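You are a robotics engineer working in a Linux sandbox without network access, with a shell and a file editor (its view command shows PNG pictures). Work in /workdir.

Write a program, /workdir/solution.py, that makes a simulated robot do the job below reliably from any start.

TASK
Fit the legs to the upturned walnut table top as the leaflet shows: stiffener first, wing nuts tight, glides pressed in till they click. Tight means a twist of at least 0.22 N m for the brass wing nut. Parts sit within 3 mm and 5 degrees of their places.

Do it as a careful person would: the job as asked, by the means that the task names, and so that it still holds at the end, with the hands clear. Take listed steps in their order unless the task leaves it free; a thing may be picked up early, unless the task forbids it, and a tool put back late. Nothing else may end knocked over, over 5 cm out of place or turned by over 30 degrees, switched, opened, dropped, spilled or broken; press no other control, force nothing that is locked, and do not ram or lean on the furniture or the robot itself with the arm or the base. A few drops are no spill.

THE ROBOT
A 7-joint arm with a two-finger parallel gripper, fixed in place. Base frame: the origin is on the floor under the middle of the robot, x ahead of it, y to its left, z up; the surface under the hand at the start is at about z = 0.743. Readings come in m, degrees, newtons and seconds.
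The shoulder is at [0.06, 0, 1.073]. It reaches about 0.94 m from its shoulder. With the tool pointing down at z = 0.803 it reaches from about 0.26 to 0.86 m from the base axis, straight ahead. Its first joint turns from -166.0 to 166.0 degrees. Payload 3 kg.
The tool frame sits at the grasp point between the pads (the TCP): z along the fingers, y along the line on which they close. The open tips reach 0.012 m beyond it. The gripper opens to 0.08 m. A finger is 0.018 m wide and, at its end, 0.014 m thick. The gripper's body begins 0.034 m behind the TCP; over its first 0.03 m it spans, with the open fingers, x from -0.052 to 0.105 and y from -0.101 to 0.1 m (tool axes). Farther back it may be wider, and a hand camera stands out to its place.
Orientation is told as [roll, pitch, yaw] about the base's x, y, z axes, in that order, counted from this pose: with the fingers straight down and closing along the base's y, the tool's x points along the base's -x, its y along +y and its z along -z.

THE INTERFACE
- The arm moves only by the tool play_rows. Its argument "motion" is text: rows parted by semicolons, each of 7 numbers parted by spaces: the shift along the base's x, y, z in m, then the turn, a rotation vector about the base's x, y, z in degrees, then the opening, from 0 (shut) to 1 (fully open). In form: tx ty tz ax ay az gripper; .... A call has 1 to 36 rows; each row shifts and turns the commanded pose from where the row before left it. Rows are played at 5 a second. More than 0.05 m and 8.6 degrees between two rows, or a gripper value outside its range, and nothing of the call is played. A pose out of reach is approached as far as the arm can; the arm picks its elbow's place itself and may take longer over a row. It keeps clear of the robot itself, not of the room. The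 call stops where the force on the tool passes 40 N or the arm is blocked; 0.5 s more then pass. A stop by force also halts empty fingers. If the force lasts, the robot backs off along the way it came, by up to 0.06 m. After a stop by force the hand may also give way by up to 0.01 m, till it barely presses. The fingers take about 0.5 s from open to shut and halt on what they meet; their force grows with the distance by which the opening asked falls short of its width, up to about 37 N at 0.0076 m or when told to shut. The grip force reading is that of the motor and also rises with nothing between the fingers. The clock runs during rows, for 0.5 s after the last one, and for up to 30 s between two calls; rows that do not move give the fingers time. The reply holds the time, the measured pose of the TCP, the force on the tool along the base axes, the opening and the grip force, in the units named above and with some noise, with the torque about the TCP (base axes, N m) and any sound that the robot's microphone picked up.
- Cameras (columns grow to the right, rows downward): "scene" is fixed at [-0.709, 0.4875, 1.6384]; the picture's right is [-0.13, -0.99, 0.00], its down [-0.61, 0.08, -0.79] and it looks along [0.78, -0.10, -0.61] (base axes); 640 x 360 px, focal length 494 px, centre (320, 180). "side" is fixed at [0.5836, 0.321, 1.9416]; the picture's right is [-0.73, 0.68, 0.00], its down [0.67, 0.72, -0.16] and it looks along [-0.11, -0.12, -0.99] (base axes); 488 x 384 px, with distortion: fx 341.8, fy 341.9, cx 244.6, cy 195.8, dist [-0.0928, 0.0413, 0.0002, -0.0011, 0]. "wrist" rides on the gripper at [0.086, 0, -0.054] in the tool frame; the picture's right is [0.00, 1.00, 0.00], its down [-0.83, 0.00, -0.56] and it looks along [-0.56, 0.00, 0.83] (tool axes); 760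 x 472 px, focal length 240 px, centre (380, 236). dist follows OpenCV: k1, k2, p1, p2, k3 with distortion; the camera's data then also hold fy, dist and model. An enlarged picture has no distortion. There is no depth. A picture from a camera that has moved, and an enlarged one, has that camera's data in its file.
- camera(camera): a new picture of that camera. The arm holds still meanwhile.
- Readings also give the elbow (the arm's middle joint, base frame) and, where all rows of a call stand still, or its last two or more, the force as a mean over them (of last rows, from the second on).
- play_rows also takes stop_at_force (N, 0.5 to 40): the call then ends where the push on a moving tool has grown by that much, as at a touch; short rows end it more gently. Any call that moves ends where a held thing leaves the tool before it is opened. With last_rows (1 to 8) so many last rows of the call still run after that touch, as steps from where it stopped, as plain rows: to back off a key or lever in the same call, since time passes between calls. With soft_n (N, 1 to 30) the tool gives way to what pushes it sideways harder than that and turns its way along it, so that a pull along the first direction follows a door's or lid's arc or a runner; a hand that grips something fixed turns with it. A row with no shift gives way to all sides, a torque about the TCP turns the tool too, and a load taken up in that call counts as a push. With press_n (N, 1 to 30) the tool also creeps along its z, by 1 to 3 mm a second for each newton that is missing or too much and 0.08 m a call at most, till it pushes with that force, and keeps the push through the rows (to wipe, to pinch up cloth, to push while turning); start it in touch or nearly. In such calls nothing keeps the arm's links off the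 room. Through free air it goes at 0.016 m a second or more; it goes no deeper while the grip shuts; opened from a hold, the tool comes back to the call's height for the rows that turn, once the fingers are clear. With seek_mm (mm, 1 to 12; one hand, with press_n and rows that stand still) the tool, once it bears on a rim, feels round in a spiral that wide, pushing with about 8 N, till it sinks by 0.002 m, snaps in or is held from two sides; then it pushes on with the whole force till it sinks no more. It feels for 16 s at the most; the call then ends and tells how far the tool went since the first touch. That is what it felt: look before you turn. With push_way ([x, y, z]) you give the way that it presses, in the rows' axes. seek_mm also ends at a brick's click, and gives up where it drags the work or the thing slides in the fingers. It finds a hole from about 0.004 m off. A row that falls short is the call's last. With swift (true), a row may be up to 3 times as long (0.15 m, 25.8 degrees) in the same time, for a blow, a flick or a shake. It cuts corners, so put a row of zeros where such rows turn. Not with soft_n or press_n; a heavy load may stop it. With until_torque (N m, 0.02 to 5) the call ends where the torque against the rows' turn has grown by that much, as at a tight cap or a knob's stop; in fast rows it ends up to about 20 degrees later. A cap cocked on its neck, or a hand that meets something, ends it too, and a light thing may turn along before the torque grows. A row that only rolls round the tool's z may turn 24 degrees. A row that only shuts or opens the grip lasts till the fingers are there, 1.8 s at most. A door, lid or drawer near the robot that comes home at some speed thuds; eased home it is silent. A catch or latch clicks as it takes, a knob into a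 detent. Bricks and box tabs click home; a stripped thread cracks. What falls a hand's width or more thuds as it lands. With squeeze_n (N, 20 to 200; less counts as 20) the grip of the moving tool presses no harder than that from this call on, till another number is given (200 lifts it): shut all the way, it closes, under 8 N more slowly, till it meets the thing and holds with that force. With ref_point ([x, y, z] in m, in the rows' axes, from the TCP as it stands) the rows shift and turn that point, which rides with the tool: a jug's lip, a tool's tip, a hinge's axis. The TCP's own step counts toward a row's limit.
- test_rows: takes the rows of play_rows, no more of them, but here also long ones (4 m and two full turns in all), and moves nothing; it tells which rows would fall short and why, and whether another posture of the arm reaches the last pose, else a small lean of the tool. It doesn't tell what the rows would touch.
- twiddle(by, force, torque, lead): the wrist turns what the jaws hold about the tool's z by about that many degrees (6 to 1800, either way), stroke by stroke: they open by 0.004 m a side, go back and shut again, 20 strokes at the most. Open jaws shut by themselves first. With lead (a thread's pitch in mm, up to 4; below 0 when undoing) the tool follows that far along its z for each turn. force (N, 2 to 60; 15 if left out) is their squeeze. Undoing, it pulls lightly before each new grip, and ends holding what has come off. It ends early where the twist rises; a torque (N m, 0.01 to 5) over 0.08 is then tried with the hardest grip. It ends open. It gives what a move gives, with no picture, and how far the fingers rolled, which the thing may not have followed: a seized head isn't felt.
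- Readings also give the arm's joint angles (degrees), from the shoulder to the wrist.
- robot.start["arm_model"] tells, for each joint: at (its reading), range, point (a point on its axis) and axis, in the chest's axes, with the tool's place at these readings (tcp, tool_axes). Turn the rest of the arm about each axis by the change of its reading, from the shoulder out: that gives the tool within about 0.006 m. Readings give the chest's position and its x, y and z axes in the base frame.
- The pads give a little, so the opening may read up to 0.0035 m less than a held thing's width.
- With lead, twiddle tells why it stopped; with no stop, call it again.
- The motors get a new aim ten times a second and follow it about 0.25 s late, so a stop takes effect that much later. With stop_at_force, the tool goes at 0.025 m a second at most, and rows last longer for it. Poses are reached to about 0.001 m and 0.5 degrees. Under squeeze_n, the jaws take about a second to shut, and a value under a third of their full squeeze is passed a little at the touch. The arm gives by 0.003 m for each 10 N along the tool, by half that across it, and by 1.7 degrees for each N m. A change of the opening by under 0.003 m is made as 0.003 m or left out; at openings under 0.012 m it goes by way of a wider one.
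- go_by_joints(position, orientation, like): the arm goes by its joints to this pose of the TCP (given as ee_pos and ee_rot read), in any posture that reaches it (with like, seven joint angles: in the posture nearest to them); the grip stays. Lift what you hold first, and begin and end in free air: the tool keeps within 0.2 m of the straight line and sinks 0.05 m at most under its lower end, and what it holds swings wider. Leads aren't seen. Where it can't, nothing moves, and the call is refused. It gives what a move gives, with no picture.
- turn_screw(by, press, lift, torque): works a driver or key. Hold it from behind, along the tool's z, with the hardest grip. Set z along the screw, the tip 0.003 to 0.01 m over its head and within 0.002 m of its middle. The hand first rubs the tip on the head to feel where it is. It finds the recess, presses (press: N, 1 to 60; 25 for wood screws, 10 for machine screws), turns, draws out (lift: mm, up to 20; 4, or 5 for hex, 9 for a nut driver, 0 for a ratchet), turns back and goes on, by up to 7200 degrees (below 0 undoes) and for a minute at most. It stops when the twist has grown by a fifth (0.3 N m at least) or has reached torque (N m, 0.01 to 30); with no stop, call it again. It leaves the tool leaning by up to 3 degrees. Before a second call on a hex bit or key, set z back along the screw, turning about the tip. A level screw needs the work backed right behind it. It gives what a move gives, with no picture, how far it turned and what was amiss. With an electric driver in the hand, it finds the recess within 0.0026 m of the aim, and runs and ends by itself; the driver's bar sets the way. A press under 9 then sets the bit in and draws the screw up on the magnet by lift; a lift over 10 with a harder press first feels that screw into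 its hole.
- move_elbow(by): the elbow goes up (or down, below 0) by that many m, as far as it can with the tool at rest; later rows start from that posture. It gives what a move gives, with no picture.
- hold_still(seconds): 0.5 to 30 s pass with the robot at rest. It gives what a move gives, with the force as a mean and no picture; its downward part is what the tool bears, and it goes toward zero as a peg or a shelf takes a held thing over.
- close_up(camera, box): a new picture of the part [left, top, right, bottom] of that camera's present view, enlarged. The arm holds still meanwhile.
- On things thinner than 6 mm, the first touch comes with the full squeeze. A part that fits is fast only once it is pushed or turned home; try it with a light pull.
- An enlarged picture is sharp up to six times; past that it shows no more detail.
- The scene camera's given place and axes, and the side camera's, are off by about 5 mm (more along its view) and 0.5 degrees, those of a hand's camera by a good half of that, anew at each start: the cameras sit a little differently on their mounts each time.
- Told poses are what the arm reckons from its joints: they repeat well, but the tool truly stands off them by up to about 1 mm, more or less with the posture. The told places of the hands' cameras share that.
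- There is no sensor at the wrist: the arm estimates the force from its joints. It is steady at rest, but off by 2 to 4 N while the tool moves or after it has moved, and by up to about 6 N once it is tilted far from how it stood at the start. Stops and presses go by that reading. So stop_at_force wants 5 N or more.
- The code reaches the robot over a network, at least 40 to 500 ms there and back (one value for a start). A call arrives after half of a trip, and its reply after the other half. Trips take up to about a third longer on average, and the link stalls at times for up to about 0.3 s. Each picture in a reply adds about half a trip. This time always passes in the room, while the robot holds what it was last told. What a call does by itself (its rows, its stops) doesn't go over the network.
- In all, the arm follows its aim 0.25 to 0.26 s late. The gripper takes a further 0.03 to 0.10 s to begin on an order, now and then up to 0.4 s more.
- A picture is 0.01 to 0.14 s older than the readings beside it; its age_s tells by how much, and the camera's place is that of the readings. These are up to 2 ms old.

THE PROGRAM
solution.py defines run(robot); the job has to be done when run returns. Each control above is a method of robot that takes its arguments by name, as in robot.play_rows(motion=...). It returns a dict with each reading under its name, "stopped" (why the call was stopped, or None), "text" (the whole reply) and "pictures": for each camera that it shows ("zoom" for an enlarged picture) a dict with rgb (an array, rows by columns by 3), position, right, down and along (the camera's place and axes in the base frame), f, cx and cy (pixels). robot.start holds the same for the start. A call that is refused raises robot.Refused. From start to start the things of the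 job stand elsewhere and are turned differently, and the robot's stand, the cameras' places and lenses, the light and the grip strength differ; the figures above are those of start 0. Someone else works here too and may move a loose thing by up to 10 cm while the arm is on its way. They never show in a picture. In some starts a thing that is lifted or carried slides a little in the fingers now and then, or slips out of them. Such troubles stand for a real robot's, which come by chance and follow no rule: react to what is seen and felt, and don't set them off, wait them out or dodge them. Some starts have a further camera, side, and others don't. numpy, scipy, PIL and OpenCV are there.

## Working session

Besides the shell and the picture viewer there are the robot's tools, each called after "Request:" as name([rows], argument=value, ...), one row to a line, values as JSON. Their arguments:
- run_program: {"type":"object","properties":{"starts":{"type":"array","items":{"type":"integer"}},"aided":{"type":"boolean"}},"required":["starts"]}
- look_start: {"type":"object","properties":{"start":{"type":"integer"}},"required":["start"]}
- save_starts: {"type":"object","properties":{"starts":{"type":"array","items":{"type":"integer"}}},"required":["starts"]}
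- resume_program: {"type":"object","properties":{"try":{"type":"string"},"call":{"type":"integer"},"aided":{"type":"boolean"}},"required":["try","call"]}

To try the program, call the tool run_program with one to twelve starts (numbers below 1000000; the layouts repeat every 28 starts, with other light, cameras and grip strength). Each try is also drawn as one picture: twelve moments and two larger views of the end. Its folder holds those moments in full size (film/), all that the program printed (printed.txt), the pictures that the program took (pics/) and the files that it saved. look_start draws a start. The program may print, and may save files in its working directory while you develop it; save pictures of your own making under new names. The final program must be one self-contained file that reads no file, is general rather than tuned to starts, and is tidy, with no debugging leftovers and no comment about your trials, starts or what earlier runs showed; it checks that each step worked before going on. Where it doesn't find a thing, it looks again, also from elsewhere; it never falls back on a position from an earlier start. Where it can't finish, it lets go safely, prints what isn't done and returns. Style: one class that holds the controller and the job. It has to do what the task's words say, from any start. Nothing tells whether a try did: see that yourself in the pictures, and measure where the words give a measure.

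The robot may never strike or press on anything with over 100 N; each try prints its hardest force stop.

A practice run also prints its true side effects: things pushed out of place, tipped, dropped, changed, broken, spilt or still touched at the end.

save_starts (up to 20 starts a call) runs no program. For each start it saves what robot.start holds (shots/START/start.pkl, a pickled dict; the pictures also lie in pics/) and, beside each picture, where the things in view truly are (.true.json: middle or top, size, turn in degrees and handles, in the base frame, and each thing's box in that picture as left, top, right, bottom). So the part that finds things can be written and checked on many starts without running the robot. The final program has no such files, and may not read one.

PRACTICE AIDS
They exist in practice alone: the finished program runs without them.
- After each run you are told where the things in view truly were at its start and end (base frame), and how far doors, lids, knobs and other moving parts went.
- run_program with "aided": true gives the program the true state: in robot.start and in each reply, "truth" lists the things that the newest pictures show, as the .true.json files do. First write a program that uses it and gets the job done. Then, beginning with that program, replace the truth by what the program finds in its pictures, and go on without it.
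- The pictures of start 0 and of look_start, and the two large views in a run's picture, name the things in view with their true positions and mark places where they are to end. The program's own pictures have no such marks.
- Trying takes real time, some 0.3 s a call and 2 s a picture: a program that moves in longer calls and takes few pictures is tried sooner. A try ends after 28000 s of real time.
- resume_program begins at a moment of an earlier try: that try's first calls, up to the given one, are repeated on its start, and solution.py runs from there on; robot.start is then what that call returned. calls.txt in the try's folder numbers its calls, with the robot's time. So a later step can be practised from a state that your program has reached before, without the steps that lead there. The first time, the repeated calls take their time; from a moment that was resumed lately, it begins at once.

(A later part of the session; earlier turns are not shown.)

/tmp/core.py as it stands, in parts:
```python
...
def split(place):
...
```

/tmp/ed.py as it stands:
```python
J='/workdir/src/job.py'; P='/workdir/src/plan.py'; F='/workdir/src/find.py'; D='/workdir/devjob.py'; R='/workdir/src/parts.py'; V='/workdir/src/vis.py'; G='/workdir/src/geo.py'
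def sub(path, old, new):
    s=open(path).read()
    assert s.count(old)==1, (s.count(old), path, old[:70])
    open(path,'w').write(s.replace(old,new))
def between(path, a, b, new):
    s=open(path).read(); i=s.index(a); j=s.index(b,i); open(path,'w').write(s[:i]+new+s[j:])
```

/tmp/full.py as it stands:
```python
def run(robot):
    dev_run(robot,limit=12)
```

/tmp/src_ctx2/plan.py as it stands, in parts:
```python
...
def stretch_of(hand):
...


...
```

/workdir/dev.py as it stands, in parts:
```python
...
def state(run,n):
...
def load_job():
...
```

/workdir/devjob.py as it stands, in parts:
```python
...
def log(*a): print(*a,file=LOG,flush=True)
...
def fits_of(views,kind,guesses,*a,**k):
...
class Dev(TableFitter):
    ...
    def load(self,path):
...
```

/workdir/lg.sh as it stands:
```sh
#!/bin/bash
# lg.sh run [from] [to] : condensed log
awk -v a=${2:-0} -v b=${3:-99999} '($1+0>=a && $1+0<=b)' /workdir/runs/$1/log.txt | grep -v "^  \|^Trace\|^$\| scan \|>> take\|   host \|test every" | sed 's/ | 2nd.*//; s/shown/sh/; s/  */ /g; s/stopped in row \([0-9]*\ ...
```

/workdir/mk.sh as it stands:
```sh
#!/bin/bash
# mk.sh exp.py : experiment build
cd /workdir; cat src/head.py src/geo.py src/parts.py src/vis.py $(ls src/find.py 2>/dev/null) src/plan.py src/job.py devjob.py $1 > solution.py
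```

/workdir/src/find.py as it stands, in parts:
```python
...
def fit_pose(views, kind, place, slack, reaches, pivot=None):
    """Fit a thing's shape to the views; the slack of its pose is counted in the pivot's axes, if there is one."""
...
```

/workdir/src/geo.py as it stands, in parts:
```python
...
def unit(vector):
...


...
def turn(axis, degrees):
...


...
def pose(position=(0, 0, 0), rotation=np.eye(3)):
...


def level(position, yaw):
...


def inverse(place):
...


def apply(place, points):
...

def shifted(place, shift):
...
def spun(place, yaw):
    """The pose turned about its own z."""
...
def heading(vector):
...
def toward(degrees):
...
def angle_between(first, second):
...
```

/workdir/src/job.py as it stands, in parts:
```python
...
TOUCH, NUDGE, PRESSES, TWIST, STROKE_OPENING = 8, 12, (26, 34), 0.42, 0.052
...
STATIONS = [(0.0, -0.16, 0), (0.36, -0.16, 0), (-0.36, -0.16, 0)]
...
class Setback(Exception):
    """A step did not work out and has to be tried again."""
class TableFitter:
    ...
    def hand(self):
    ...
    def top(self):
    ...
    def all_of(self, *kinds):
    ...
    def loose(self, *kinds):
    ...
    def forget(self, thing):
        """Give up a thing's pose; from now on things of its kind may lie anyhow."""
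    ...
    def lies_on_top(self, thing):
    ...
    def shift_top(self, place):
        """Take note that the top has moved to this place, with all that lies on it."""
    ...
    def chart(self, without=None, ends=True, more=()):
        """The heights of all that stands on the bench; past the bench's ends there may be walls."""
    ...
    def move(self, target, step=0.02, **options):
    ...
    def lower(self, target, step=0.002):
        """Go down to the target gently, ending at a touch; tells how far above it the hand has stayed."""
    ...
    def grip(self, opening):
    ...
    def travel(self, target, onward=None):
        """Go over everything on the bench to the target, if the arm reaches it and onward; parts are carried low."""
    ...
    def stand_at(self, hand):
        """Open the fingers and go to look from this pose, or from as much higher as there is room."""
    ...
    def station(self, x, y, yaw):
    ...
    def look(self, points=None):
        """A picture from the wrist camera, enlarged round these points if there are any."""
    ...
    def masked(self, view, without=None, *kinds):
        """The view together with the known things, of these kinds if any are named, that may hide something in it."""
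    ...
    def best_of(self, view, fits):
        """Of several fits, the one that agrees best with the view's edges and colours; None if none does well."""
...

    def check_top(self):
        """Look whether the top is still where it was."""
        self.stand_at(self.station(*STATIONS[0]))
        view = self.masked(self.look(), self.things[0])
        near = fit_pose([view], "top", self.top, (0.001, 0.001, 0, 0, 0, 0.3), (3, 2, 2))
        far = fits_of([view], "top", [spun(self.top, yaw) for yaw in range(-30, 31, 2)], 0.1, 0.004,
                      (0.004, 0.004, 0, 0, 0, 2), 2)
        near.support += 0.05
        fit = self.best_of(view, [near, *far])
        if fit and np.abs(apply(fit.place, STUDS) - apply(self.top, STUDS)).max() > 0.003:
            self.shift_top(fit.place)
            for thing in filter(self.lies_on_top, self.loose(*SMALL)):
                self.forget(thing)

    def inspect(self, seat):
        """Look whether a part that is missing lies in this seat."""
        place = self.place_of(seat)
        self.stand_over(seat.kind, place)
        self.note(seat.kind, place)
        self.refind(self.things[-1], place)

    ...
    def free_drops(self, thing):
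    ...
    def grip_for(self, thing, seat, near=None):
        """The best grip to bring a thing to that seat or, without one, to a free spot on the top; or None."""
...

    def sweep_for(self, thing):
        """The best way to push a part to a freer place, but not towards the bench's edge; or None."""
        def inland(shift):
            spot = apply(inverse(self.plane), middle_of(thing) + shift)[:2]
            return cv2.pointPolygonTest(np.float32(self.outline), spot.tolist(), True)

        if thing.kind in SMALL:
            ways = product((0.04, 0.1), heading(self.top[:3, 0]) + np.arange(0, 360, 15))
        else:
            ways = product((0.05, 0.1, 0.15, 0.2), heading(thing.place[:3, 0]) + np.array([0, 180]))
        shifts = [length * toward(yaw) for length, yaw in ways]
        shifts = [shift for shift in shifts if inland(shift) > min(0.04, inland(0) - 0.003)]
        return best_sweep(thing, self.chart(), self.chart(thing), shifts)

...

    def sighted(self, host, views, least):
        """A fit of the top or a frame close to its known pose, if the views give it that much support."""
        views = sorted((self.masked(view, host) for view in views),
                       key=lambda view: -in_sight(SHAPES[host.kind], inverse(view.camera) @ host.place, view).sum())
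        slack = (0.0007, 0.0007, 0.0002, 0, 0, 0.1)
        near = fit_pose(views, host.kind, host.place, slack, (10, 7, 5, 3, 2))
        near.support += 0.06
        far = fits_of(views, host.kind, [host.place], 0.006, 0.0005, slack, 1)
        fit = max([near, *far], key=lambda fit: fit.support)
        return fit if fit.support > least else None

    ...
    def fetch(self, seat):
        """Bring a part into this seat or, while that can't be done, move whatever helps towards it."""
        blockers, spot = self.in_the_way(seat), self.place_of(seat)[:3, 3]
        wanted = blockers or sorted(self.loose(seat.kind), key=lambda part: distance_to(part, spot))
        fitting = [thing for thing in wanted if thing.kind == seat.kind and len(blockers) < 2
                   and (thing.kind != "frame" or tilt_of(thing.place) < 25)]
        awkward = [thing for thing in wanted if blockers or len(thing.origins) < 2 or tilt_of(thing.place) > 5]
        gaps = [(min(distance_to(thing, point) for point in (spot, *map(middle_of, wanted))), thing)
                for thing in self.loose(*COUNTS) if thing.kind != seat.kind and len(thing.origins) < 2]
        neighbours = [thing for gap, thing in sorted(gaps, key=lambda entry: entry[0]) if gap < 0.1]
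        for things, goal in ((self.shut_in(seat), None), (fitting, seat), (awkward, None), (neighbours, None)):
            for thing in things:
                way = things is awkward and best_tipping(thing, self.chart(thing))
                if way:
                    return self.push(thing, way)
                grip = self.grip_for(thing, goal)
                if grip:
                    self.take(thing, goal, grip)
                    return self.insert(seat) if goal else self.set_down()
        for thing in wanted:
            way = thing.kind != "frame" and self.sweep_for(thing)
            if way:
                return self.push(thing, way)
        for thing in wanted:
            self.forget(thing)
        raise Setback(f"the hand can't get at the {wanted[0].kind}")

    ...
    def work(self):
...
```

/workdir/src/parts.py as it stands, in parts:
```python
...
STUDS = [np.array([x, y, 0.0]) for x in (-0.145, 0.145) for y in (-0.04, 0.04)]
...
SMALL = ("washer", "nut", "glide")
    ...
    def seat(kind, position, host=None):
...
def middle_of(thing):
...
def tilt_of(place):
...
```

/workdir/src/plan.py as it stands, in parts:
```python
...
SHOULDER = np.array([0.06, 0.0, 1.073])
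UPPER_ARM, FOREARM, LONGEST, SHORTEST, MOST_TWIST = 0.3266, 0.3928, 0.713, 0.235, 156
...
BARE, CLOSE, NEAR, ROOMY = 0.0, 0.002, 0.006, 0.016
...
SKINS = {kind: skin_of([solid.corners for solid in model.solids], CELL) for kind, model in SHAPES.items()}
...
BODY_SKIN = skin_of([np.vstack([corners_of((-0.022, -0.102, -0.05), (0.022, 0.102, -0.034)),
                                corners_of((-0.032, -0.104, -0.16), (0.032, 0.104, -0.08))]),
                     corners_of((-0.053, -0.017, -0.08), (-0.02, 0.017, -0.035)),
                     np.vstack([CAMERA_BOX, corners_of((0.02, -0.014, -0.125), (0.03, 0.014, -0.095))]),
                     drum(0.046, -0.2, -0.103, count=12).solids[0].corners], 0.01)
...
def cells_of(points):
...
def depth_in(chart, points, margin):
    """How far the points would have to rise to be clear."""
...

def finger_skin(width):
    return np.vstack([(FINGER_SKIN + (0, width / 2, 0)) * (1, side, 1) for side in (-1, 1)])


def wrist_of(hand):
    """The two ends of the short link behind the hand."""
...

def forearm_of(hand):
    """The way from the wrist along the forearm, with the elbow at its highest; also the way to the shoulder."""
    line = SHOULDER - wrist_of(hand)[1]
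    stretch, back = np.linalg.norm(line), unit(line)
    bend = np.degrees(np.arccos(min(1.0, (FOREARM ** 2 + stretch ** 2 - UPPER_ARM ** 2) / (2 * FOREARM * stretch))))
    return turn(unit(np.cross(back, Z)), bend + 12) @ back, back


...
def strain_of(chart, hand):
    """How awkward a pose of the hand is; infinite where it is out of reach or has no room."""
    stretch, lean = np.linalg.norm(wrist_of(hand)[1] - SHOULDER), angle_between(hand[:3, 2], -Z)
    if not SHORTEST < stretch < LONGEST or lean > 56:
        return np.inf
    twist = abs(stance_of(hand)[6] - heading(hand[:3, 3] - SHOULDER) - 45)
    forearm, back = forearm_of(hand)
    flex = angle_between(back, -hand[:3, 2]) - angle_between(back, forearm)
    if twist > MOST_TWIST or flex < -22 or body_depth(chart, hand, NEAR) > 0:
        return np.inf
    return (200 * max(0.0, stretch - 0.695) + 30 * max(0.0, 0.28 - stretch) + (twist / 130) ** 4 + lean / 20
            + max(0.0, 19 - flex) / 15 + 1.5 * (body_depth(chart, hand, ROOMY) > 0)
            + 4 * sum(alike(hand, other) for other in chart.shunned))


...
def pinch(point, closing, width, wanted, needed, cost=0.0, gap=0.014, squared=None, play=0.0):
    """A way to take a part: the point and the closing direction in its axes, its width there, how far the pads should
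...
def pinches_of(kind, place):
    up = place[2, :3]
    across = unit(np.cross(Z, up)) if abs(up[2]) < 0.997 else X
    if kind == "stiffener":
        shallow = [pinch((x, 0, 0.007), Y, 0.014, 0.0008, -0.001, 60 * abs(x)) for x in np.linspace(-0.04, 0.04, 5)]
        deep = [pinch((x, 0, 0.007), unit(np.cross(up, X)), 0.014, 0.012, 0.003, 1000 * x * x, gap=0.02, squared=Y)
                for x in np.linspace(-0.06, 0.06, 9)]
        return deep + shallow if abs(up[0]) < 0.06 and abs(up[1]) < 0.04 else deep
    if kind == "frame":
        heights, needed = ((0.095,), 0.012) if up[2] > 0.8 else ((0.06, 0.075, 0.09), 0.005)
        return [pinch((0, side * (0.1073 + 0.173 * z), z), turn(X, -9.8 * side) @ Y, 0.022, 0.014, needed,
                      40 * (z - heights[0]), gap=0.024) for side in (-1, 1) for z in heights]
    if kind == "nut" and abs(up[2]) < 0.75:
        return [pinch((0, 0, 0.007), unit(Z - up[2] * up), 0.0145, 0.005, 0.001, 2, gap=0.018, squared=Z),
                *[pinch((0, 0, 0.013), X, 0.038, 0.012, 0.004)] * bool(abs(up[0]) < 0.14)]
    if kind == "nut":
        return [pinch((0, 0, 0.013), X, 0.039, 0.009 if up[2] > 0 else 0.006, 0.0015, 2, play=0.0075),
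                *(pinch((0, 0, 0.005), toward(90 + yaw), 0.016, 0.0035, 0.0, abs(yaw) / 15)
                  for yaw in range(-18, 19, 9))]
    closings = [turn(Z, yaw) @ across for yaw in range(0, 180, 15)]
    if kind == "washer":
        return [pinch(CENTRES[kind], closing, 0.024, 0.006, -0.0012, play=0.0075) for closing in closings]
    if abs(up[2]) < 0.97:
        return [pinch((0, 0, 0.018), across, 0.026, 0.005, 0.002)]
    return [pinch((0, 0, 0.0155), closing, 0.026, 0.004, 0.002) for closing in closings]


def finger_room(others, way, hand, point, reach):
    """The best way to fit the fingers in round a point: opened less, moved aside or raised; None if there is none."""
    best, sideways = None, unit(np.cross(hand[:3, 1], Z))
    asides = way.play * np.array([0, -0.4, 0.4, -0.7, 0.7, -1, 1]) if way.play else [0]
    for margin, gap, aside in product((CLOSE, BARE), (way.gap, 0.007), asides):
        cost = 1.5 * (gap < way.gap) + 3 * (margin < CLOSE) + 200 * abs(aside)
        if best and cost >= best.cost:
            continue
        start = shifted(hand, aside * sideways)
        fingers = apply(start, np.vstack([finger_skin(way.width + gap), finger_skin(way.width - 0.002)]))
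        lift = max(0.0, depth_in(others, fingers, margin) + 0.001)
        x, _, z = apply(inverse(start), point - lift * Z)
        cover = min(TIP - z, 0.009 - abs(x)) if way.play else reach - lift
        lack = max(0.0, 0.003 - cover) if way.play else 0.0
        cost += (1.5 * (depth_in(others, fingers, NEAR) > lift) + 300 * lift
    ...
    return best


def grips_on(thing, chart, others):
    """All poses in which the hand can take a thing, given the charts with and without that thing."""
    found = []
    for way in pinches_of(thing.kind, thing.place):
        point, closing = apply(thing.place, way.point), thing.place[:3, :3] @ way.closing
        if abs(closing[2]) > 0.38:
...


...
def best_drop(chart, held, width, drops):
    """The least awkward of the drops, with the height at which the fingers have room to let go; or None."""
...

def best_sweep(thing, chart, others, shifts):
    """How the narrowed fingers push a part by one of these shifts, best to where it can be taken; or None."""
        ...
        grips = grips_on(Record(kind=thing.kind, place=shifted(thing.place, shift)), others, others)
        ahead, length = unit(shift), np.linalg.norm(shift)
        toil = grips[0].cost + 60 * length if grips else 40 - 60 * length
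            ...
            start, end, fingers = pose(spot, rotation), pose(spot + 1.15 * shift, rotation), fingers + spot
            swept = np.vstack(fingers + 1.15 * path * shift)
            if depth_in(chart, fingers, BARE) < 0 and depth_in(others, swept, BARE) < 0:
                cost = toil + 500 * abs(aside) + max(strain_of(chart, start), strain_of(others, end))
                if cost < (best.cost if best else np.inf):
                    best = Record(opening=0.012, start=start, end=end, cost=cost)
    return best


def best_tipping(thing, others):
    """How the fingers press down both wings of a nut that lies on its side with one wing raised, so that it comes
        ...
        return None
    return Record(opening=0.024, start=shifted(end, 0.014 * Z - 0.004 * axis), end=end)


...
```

View /tmp/a.png

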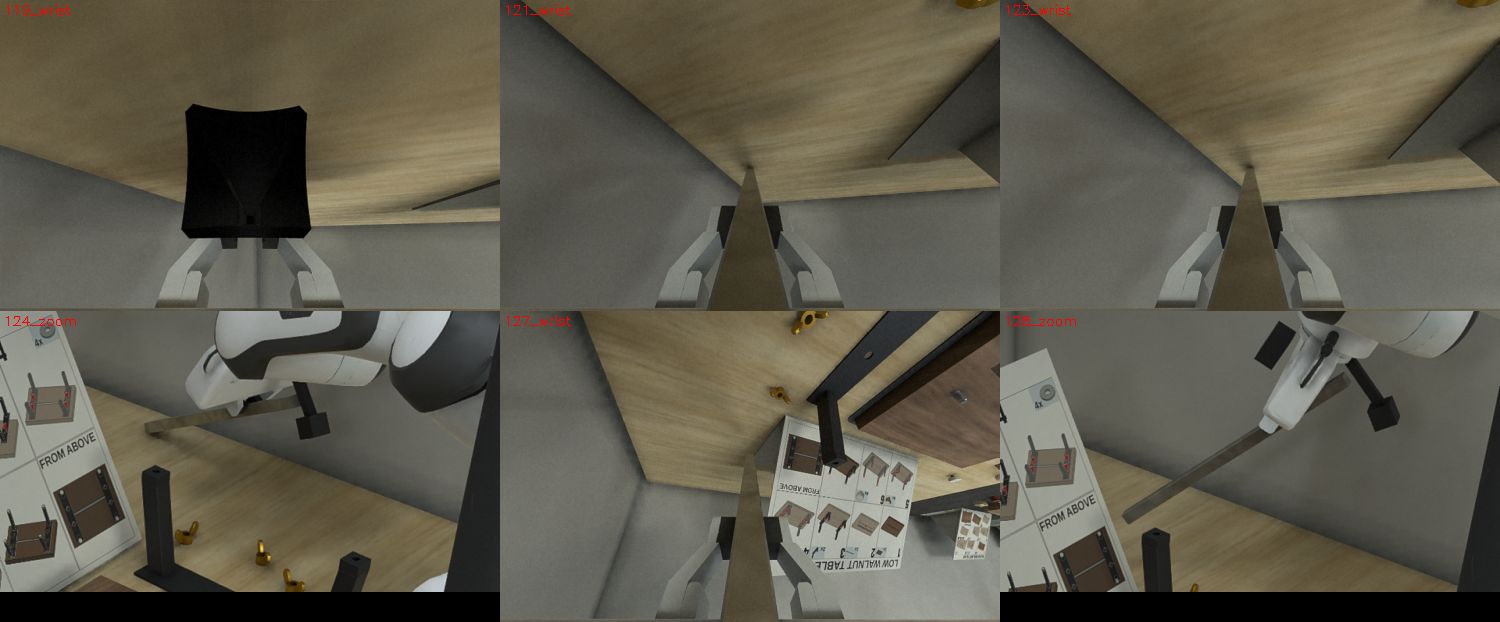

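```bash
cd /workdir; cat > /tmp/e4.py <<'EOF'
exec(open('/tmp/ed.py').read())
between(P,'''        shallow = [pinch((x, 0, 0.007), Y''','''        return deep + shallow''','''        spots = np.linspace(-0.028, 0.028, 5)
        shallow = [pinch((x, 0, 0.007), Y, 0.014, 0.0008, -0.001, 3000 * x * x) for x in spots]
        deep = [pinch((x, 0, 0.007), unit(np.cross(up, X)), 0.014, 0.012, 0.003, 2000 * x * x, gap=0.02, squared=Y)
                for x in spots]
''')
sub(P,'''def grips_on(thing, chart, others):
    """All poses in which the hand can take a thing, given the charts with and without that thing."""
    found = []
    for way in pinches_of(thing.kind, thing.place):''','''def grips_on(thing, chart, others, pinches=None):
    """All poses in which the hand can take a thing, given the charts with and without that thing."""
    found = []
    for way in pinches or pinches_of(thing.kind, thing.place):''')
sub(P,'''def forearm_of(hand):''','''def stretch_of(hand):
    return np.linalg.norm(wrist_of(hand)[1] - SHOULDER)


def forearm_of(hand):''')
sub(P,'''stretch, lean = np.linalg.norm(wrist_of(hand)[1] - SHOULDER), angle''','''stretch, lean = stretch_of(hand), angle''')
sub(P,'''        if best and cost >= best.cost:
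            continue
        start = shifted(hand, aside * sideways)
''','''        start = shifted(hand, aside * sideways)
        if best and cost >= best.cost or stretch_of(start) > LONGEST:
            continue
''')
between(P,'def best_sweep(','''        ahead, length = unit(shift)''','''def slides(thing, others, shifts):
    """Those of the shifts that a part is free to slide by, each with the grips that it then offers."""
    skin = apply(thing.place, SKINS[thing.kind][::5])
    core = skin - np.clip(0.6 * (skin - skin.mean(axis=0)), -0.012, 0.012) * (1, 1, 0)
    return [(shift, grips_on(Record(kind=thing.kind, place=shifted(thing.place, shift)), others, others))
            for shift in shifts if free_along(others, core + 0.0015 * Z, shift)]


def best_drag(thing, chart, others, shifts):
    """How the fingers pinch a bar anywhere and slide it to where it can be lifted by its middle; or None."""
    pinches = [pinch((x, 0, 0.007), Y, 0.014, 0.004, -0.001, 10 * abs(x)) for x in np.linspace(-0.135, 0.135, 11)]
    holds, ways = grips_on(thing, chart, others, pinches), []
    for hold, (shift, grips) in product(holds, slides(thing, others, shifts)):
        end = shifted(hold.hand, shift)
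        if grips and free_along(others, apply(hold.hand, np.vstack([finger_skin(hold.opening), BODY_SKIN])), shift):
            twist = abs(hold.pinch.point[0] * (shift @ thing.place[:3, 1]))
            cost = hold.cost + strain_of(others, end) + grips[0].cost + 15 * np.linalg.norm(shift) + 600 * twist
            ways.append(Record(opening=hold.opening, squeezed=0.0, start=hold.hand, end=end, cost=cost))
    return min((way for way in ways if np.isfinite(way.cost)), key=lambda way: way.cost, default=None)


def best_sweep(thing, chart, others, shifts):
    """How the narrowed fingers push a part by one of these shifts, best to where it can be taken; or None."""
    skin, best = apply(thing.place, SKINS[thing.kind][::5]), None
    middle = skin.mean(axis=0)
    for shift, grips in slides(thing, others, shifts):
''')
sub(P,'''            swept = np.vstack(fingers + 1.15 * path * shift)
            if depth_in(chart, fingers, BARE) < 0 and depth_in(others, swept, BARE) < 0:
''','''            if depth_in(chart, fingers, BARE) < 0 and free_along(others, fingers, 1.15 * shift):
''')
sub(P,'Record(opening=0.012, start=start','Record(opening=0.012, squeezed=0.012, start=start')
sub(P,'Record(opening=0.024, start=','Record(opening=0.024, squeezed=0.024, start=')
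sub(P,'''def finger_skin(width):''','''def free_along(chart, points, shift):
    """Whether the points stay clear all the way through a shift."""
    shares = np.linspace(0, 1, int(np.linalg.norm(shift) / 0.01) + 5)
    return depth_in(chart, np.vstack([points + share * shift for share in shares]), BARE) < 0


def finger_skin(width):''')
between(J,'    def sweep_for(','    def sighted(','''    def shifts_for(self, thing):
        """The shifts by which a part might be slid to a freer place, none of them towards the bench's edge."""
        def inland(shift):
            spot = apply(inverse(self.plane), middle_of(thing) + shift)[:2]
            return cv2.pointPolygonTest(np.float32(self.outline), spot.tolist(), True)

        if thing.kind in SMALL:
            ways = product((0.04, 0.1), heading(self.top[:3, 0]) + np.arange(0, 360, 15))
        else:
            ways = product((0.04, 0.08, 0.13, 0.2), heading(thing.place[:3, 0]) + np.arange(0, 360, 90))
        shifts = [length * toward(yaw) for length, yaw in ways]
        return [shift for shift in shifts if inland(shift) > min(0.04, inland(0) - 0.003)]

    def easing_for(self, thing):
        """How a part can be made easier to take without lifting it; or None."""
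        if thing.kind == "stiffener" and tilt_of(thing.place) < 1.5 and not self.lies_on_top(thing):
            return best_drag(thing, self.chart(), self.chart(thing), self.shifts_for(thing))
        return best_tipping(thing, self.chart(thing))

    def push(self, thing, way):
        """Push or drag a part that can't be taken as it lies; it has to be found anew afterwards."""
        self.opening = way.opening
        self.travel(shifted(way.start, 0.03 * Z), way.start)
        self.shunned.append(way.start)
        if self.lower(way.start) < 0.004:
            self.grip(way.squeezed)
            self.move(way.end, 0.002, stop_at_force=NUDGE)
            self.grip(way.opening)
            self.move(shifted(self.aim, 0.2 * (way.start - self.aim)[:3, 3] * bool(way.squeezed)))
        self.forget(thing)
        raise Setback(f"a {thing.kind} had to be pushed")

''')
sub(J,'way = things is awkward and best_tipping(thing, self.chart(thing))','way = things is awkward and self.easing_for(thing)')
sub(J,'''way = thing.kind != "frame" and self.sweep_for(thing)''','''way = thing.kind != "frame" and best_sweep(thing, self.chart(), self.chart(thing), self.shifts_for(thing))''')
between(J,'    def check_top(','    def inspect(','''    def moved_to(self, thing, view):
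        """The pose of the top or the leaflet as a view shows it, or the known one if it doesn't."""
        view = self.masked(view, thing)
        near = fit_pose([view], thing.kind, thing.place, (0.001, 0.001, 0, 0, 0, 0.3), (3, 2, 2))
        far = fits_of([view], thing.kind, [spun(thing.place, yaw) for yaw in range(-30, 31, 2)], 0.1, 0.004,
                      (0.004, 0.004, 0, 0, 0, 2), 2)
        near.support += 0.05
        return (self.best_of(view, [near, *far]) or thing).place

    def check_top(self):
        """Look whether the top and the leaflet are still where they were."""
        self.stand_at(self.station(*STATIONS[0]))
        view = self.look()
        for leaflet in self.all_of("leaflet"):
            leaflet.place = self.moved_to(leaflet, view)
        place = self.moved_to(self.things[0], view)
        if np.abs(apply(place, STUDS) - apply(self.top, STUDS)).max() > 0.003:
            self.shift_top(place)
            for thing in filter(self.lies_on_top, self.loose(*SMALL)):
                self.forget(thing)

''')
EOF
python /tmp/e4.py; cat > /tmp/t10.py <<'EOF'
exec(open('/workdir/dev.py').read())
import copy,sys
load_job()
def at(run,n):
    c=TableFitter.__new__(TableFitter); c.__dict__.update(vars(state(run,n))); return c
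class Out(Exception): pass
def decide(c):
    """run fetch on paper; returns list of steps"""
    steps=[]
    def take(thing,goal,g):
        steps.append('%s %s x%.0f c%.0f'%('FIT' if goal else 'stage',thing.kind,g.pinch.point[0]*1e3,g.cost))
        if goal: raise Out()
        held=inverse(g.hand)@g.part; d=best_drop(c.chart(thing),held,g.pinch.width,c.free_drops(thing)(held)); thing.origins.append(thing.place); thing.place=d.place
    def push(thing,way):
        s=(way.end-way.start)[:3,3]/(1.15 if way.squeezed else 1); steps.append('%s %s c%.0f'%('sweep' if way.squeezed else 'drag',(thing.place[:3,:3].T@s*1e3).round()[:2],way.cost)); thing.place=shifted(thing.place,s)
    c.take=take; c.push=push; c.set_down=lambda:None
    for i in range(6):
        try: c.fetch(c.seats[0])
        except Out: return steps
        except Setback as e: return steps+['FAIL']
    return steps+['LOOP']
if __name__=='__main__':
    c=at('058_start64',439); t=c.loose('nut')[0]; g=c.grip_for(t,c.seats[10]); print('far nut',g and (g.cost,stretch_of(g.hand),angle_between(g.hand[:3,2],-Z),apply(inverse(g.hand),apply(t.place,g.pinch.point))*1e3))
    c=at('058_start56',116); c.all_of('leaflet')[0].place=c.top@level((0.0946,0.2003,-0.031),3.1); print('gap',decide(c))
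    c=at('058_start56',80); print('far bar',decide(c))
    for d in sorted(glob.glob('/workdir/runs/054_*')+glob.glob('/workdir/runs/058_*')):
        r=d.split('/')[-1]; n=int(sorted(glob.glob(d+'/st/*.pkl'))[0][-8:-4]); c=at(r,n); t0=time.time(); print(r,decide(c),'%.0fs'%(time.time()-t0))
EOF
python /tmp/t10.py
```

```text
far nut (np.float64(17.947297794520765), np.float64(0.7111619303904264), np.float64(45.001220936607346), array([ 4.117,  0.   , 10.289]))
gap ['FAIL']
far bar ['drag [-130.   -0.] c5', 'FIT stiffener x0 c2']Traceback (most recent call last):
  File "/tmp/t10.py", line 27, in <module>
    r=d.split('/')[-1]; n=int(sorted(glob.glob(d+'/st/*.pkl'))[0][-8:-4]); c=at(r,n); t0=time.time(); print(r,decide(c),'%.0fs'%(time.time()-t0))
                                                                                                              ~~~~~~^^^
  File "/tmp/t10.py", line 18, in decide
    try: c.fetch(c.seats[0])
         ~~~~~~~^^^^^^^^^^^^
  File "<string>", line 803, in fetch
AttributeError: 'types.SimpleNamespace' object has no attribute 'origins'
```

```bash
cd /workdir; sed -i "s/c.__dict__.update(vars(state(run,n))); return c/c.__dict__.update(vars(state(run,n))); [t.__dict__.setdefault('origins',[]) for t in c.things]; return c/" /tmp/t10.py; cat > /tmp/t11.py <<'EOF'
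__name__='x'; exec(open('/tmp/t10.py').read())
c=at('058_start56',116); c.all_of('leaflet')[0].place=c.top@level((0.0946,0.2003,-0.031),3.1); t=c.all_of('stiffener')[0]
S=c.shifts_for(t); print(len(S)); ch,ot=c.chart(),c.chart(t)
for s,g in slides(t,ot,S): print((c.top[:3,:3].T@s*1e3).round(),len(g))
for x in (0.165,-0.18,0.0):
  ok=[]
  for yaw,lean in product(range(0,360,30),LEANS[:9]):
    rot=turn(Z,heading(t.place[:3,0])+yaw)@turn(Y,lean)@FINGERS_DOWN
    h=pose(apply(t.place,(x,0,0.016)),rot); s=strain_of(ot,h); f=depth_in(ot,apply(h,finger_skin(0.012)),BARE)
    if np.isfinite(s): ok.append((yaw,lean,round(s,1),round(f*1e3)))
  print(x,ok)
EOF
python /tmp/t11.py;  python /tmp/t10.py | tail -20
```

```text
16
0.165 []
-0.18 [(0, 0, np.float64(1.4), 0), (0, 10, np.float64(3.4), -1), (0, -10, np.float64(1.9), 1), (30, 10, np.float64(2.6), -2), (30, 20, np.float64(3.1), -1), (60, 0, np.float64(1.7), -3), (60, 10, np.float64(0.7), -2), (60, -10, np.float64(2.2), -2), (60, 20, np.float64(2.7), -1), (90, 0, np.float64(1.5), -3), (90, -10, np.float64(0.6), -2), (180, 0, np.float64(0.0), 0), (180, 10, np.float64(0.5), 1), (180, -10, np.float64(2.0), -2), (180, 20, np.float64(2.5), 1), (210, 20, np.float64(2.6), 6), (210, 27, np.float64(2.9), 8), (240, 10, np.float64(2.3), -2), (270, 0, np.float64(2.4), -3), (270, 10, np.float64(1.5), -2)]
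0.0 []
054_start14 ['FIT stiffener x0 c3'] 0s
054_start15 ['FIT stiffener x14 c4'] 0s
054_start16 ['FIT stiffener x0 c1'] 0s
054_start17 ['FIT stiffener x0 c1'] 0s
054_start18 ['FIT stiffener x-28 c3'] 0s
054_start19 ['FIT stiffener x0 c1'] 0s
054_start20 ['FIT stiffener x0 c1'] 0s
054_start21 ['FIT stiffener x14 c4'] 0s
058_start56 ['FIT stiffener x-28 c7'] 0s
058_start57 ['FIT stiffener x0 c1'] 0s
058_start58 ['FIT stiffener x-28 c6'] 0s
058_start59 ['FIT stiffener x0 c1'] 0s
058_start60 ['FIT stiffener x-14 c1'] 0s
058_start61 ['FIT stiffener x-14 c2'] 1s
058_start62 ['FIT stiffener x0 c2'] 1s
058_start63 ['FIT stiffener x14 c4'] 0s
058_start64 ['FIT stiffener x-14 c3'] 0s
058_start65 ['FIT stiffener x28 c3'] 0s
058_start66 ['FIT stiffener x-28 c7'] 0s
058_start67 ['FIT stiffener x-14 c1'] 0s
```

```bash
cd /workdir; cat > /tmp/t11.py <<'EOF'
__name__='x'; exec(open('/tmp/t10.py').read())
c=at('058_start56',116); c.all_of('leaflet')[0].place=c.top@level((0.0946,0.2003,-0.031),3.1); t=c.all_of('stiffener')[0]
ot=c.chart(t); skin = apply(t.place, SKINS[t.kind][::5])
core = skin - np.clip(0.6 * (skin - skin.mean(axis=0)), -0.012, 0.012) * (1, 1, 0)
d=ot.heights[BARE][cells_of(core)]-core[:,2]; i=d.argmax(); print(d.max(),apply(inverse(c.top),core[i])*1e3,apply(inverse(t.place),core[i])*1e3,(d>0.0015).sum(),len(d))
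EOF
python /tmp/t11.py
```

```text
0.00512095398281287 [ 67.998 197.183 -31.12 ] [76.859  6.972  0.004] 13 863
```

```bash
cd /workdir; cat > /tmp/e5.py <<'EOF'
exec(open('/tmp/ed.py').read())
sub(P,'''    skin = apply(thing.place, SKINS[thing.kind][::5])
    core = skin - np.clip(0.6 * (skin - skin.mean(axis=0)), -0.012, 0.012) * (1, 1, 0)
''','''    skin = SKINS[thing.kind][::5]
    inward = np.clip(0.6 * (skin.mean(axis=0) - skin), -0.012, 0.012) @ thing.place[:3, :3].T
    core = apply(thing.place, skin) + inward * (1, 1, 0)
''')
EOF
python /tmp/e5.py; cat > /tmp/t12.py <<'EOF'
__name__='x'; exec(open('/tmp/t10.py').read())
c=at('058_start56',116); c.all_of('leaflet')[0].place=c.top@level((0.0946,0.2003,-0.031),3.1); print('gap',decide(c))
rng=np.random.default_rng(int(sys.argv[1])); import collections; C=collections.Counter()
for d in sorted(glob.glob('/workdir/runs/054_*')+glob.glob('/workdir/runs/058_*')):
    r=d.split('/')[-1]; n=int(sorted(glob.glob(d+'/st/*.pkl'))[0][-8:-4])
    for k in range(6):
        c=at(r,n); t=c.all_of('stiffener')[0]; ot=c.chart(t)
        for _ in range(50):
            p=shifted(t.place,rng.uniform(0.04,0.1)*toward(rng.uniform(0,360))); sk=apply(p,SKINS['stiffener'])
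            if depth_in(ot,sk,CLOSE)<0.002 and apply(inverse(c.top),sk)[:,1].min()>-0.215: break
        else: continue
        t.place=p; t0=time.time(); st=decide(c); C[' '.join(s.split()[0]+(':'+s.split()[1] if s.startswith('stage') else '') for s in st)]+=1
        if len(st)>2 or st[-1] in('FAIL','LOOP'): print(r,((inverse(c.top)@p)[:2,3]*1e3).round(),round(heading((inverse(c.top)@p)[:3,0])),'r %.2f'%np.hypot(p[0,3]-0.06,p[1,3]),st,'%.0fs'%(time.time()-t0))
print(C)
EOF
python /tmp/t12.py 0
```

```text
gap ['sweep [40. -0.] c40', 'FAIL']
Counter({'FIT': 102, 'drag FIT': 14, 'sweep FIT': 4})
```

```bash
cd /workdir; ls runs/058_start56/st | head -5; ls runs/058_start64/st | tail -8; cat > /tmp/res2.py <<'EOF'
class Short(Dev):
    def advance(self,seat):
        if seat.kind==STOP: raise SystemError('done')
        Dev.advance(self,seat)
def run(robot):
    global STOP
    far=robot.start['clock']>400
    STOP='glide' if far else 'frame'
    c=Short(robot); c.limit=5; c.load('/workdir/runs/058_start64/st/c0439.pkl' if far else '/workdir/runs/058_start56/st/c0080.pkl'); c.get_bearings=lambda: None
    try: c.work()
    except Exception: s=traceback.format_exc(); log(s); print(s[-60:])
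EOF
./mk.sh /tmp/res2.py
```

```text
c0058.pkl
c0080.pkl
c0103.pkl
c0116.pkl
c0123.pkl
c0376.pkl
c0402.pkl
c0426.pkl
c0439.pkl
c0446.pkl
c0453.pkl
c0460.pkl
c0467.pkl
```

Request:
resume_program(try="058_start56", call=80)

```text
start 56: the program ran to its end; ended at 265 s after 50 calls; force stops 0; side effects: none; picture: runs/060_start56/film.png
truly, at the start (base frame, m): steel stiffener middle [0.922, 0.018, 0.747], turned -153.0 degrees; steel leg frame middle [0.222, 0.44, 0.8], turned -45.0 degrees; steel leg frame middle [0.651, 0.084, 0.8], turned -48.0 degrees; wide washer middle [0.1, 0.477, 0.767], turned -46.0 degrees; wide washer middle [0.143, 0.519, 0.767], turned -46.0 degrees; wide washer middle [0.186, 0.561, 0.767], turned -46.0 degrees; wide washer middle [0.228, 0.603, 0.767], turned -46.0 degrees; brass wing nut middle [0.688, 0.02, 0.75], turned 21.0 degrees; white glide middle [0.339, 0.652, 0.75], turned -149.0 degrees; brass wing nut middle [0.799, 0.119, 0.75], turned -50.0 degrees; white glide middle [0.056, 0.399, 0.75], turned 61.0 degrees; brass wing nut middle [0.661, -0.154, 0.75], turned 149.0 degrees; white glide middle [-0.012, 0.537, 0.75], turned 122.0 degrees; brass wing nut middle [0.75, 0.04, 0.75], turned -175.0 degrees; white glide middle [0.194, 0.702, 0.753], turned -1.0 degrees; walnut table top middle [0.438, 0.269, 0.766], turned -45.0 degrees
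truly, at the end (base frame, m): steel stiffener middle [0.439, 0.268, 0.764], turned -45.0 degrees; steel leg frame middle [0.222, 0.44, 0.8], turned -45.0 degrees; steel leg frame middle [0.651, 0.084, 0.8], turned -48.0 degrees; wide washer middle [0.1, 0.477, 0.767], turned -46.0 degrees; wide washer middle [0.143, 0.519, 0.767], turned -46.0 degrees; wide washer middle [0.186, 0.561, 0.767], turned -46.0 degrees; wide washer middle [0.228, 0.603, 0.767], turned -46.0 degrees; brass wing nut middle [0.688, 0.02, 0.75], turned 21.0 degrees; white glide middle [0.339, 0.652, 0.75], turned -149.0 degrees; brass wing nut middle [0.799, 0.119, 0.75], turned -50.0 degrees; white glide middle [0.056, 0.399, 0.75], turned 61.0 degrees; brass wing nut middle [0.661, -0.154, 0.75], turned 149.0 degrees; white glide middle [-0.012, 0.537, 0.75], turned 122.0 degrees; brass wing nut middle [0.75, 0.04, 0.75], turned -175.0 degrees; white glide middle [0.194, 0.702, 0.753], turned -1.0 degrees; leaflet middle [0.716, 0.384, 0.873], turned -44.0 degrees
Setback: a stiffener had to be pushed
                ^^^^^^^^^^^^^^^^^^^^^^^^^
SystemError: done
```

Request:
resume_program(try="058_start64", call=439)

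```text
start 64: the program ran to its end; ended at 1148 s after 99 calls; force stops 0; side effects: none; picture: runs/061_start64/film.png
truly, at the start (base frame, m): steel stiffener middle [0.872, 0.094, 0.747], turned -140.0 degrees; steel leg frame middle [0.32, 0.609, 0.8], turned -44.0 degrees; steel leg frame middle [0.655, 0.184, 0.8], turned -42.0 degrees; wide washer middle [0.161, 0.56, 0.767], turned -45.0 degrees; wide washer middle [0.204, 0.602, 0.767], turned -45.0 degrees; wide washer middle [0.246, 0.645, 0.767], turned -45.0 degrees; wide washer middle [0.289, 0.687, 0.767], turned -45.0 degrees; brass wing nut middle [0.615, 0.048, 0.75], turned 71.0 degrees; white glide middle [0.063, 0.557, 0.75], turned 40.0 degrees; brass wing nut middle [0.69, 0.05, 0.75], turned -36.0 degrees; white glide middle [0.154, 0.785, 0.75], turned -119.0 degrees; brass wing nut middle [0.903, 0.229, 0.75], turned -75.0 degrees; white glide middle [0.211, 0.758, 0.75], turned 86.0 degrees; brass wing nut middle [0.745, -0.076, 0.75], turned 23.0 degrees; white glide middle [0.332, 0.748, 0.75], turned -102.0 degrees; walnut table top middle [0.474, 0.375, 0.766], turned -45.0 degrees
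truly, at the end (base frame, m): steel stiffener middle [0.473, 0.375, 0.764], turned -45.0 degrees; steel leg frame middle [0.372, 0.478, 0.831], turned -45.0 degrees; steel leg frame middle [0.575, 0.272, 0.831], turned -45.0 degrees; wide washer middle [0.547, 0.243, 0.776], turned -16.0 degrees; wide washer middle [0.343, 0.449, 0.776], turned 0.0 degrees; wide washer middle [0.399, 0.505, 0.776], turned -15.0 degrees; wide washer middle [0.604, 0.3, 0.776], turned -45.0 degrees; brass wing nut middle [0.343, 0.449, 0.787], turned 57.0 degrees; white glide middle [0.063, 0.557, 0.75], turned 40.0 degrees; brass wing nut middle [0.399, 0.506, 0.787], turned 49.0 degrees; white glide middle [0.154, 0.785, 0.75], turned -119.0 degrees; brass wing nut middle [0.604, 0.3, 0.787], turned -146.0 degrees; white glide middle [0.211, 0.758, 0.75], turned 86.0 degrees; brass wing nut middle [0.547, 0.244, 0.787], turned -34.0 degrees; white glide middle [0.332, 0.748, 0.75], turned -102.0 degrees; walnut table top middle [0.473, 0.375, 0.766], turned -45.0 degrees
                ^^^^^^^^^^^^^^^^^^^^^^^^^
SystemError: done
```

```bash
cd /workdir; W=125 ./lg.sh 060_start56 | head -24; W=125 ./lg.sh 061_start64 | head -16
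```

```text
80 PUSH stiffener [520.6 234.6 -31.4] yaw 72 tilt 0.1 open 0.028 by [ -39.53 -123.84 0.09]
80 >> push stiffener t=1
89 forget stiffener [520.6 234.6 -31.4] yaw 72 tilt 0.1
89 SETBACK in push a stiffener had to be pushed
89 >> recover t=22
96 check_top leaflet OK [115.1 178.8 -31.1] yaw 0 tilt 0.0 sup 0.97 sh 0.50 ovl 0.76
96 check_top top OK [ 0.1 -0.8 0. ] yaw -0 tilt 0.0 sup 0.95 sh 1.00 ovl 0.87
96 >> survey t=37
99 unwind [ 0.4 -31. 31.8 149.9 18.7 58.2 -26.8] [ 32.3 2. 3. 115.8 0.1 62.1 -0.3]
99 MOVE stiffener [480.9 112.2 -32.1] yaw 73 tilt 0.8 seat lean 1 cost 3.3 w 0.014 [-0.03 0. 0.01]
105 rf stiffener OK [480.5 112. -30.6] yaw 72 tilt 1.1 sup 0.78 sh 1.00 ovl 0.63
112 shut pos [832.9 -4.6 760.3] F [-0.93 -0.22 -0.98] Tz -0.02 w 0.0139 
113 >> insert stiffener t=63
117 cc stiffener OK slip [-0. -0.02 0. 0. 0. 0.16] sup 0.98 sh 0.59 ovl 0.94
121 cc stiffener OK slip [ 0. 0.05 0. -0. -0. -0.11] sup 1.00 sh 0.59 ovl 0.95
121 misfit 0.5 up 8.1
127 rf stiffener OK [ 1.1 -0. -14.1] yaw -0 tilt 0.0 sup 0.94 sh 1.00 ovl 0.71
127 misfit 1.2 up -0.0
130 unwind [ 5.5 1.9 29.8 143.7 -2.5 34.6 -7.2] [ 28.7 2.1 6.8 115.6 -0.5 62.5 0.6]
SystemError: done
439 >> tighten nut t=0
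445 STOP pos [342.8 449.1 793.4] F [-0.3 -0.2 -0.4] Tz 0.25 w 0.0142 row 4 torque
449 stroke lean -12 lag 26 room 54 T [0.41 0.25 0.43 0.34 0.68] w 0.0148
452 rf nut OK [-144.7 -39. 7.6] yaw 101 tilt 0.7 sup 0.92 sh 0.62 ovl 0.91
452 >> tighten nut t=20
458 stroke lean -22 lag 24 room 48 T [0.53 0.6 ] w 0.0145
461 rf nut OK [-144.7 40.7 6.2] yaw 94 tilt 0.4 sup 0.90 sh 0.58 ovl 0.91
464 unwind [102.8 36.2 -41.2 124.9 34. 12.4 14.4] [ 46. 2. -3.9 115.7 0.4 62.2 -0.1]
464 >> tighten nut t=39
470 stroke lean 22 lag 54 room 36 T [0.48 0.67] w 0.0208
473 rf nut OK [143.7 -40.2 5.2] yaw -169 tilt 0.2 sup 0.94 sh 0.28 ovl 0.82
473 MOVE nut [371.5 241.1 -30.5] yaw 167 tilt 0.5 seat lean 45 cost 17.8 w 0.039 [0. 0. 0.01]
479 rf nut OK [371.9 241.2 -30.3] yaw 167 tilt 0.4 sup 0.86 sh 1.00 ovl 0.79
486 shut pos [898. 277.4 757.3] F [ 3.74 -0.61 0.01] Tz 0.4 w 0.0374 
487 >> insert nut t=63
490 cc nut OK slip [ 0.32 0.3 -0.39 -0.77 -1.15 0.1 ] sup 0.87 sh 1.00 ovl 0.57
```

```bash
cd /workdir
awk 'length>120{print FILENAME":"FNR": "length}' src/*.py; ./mk.sh /tmp/full.py
```

```text
(no output)
```

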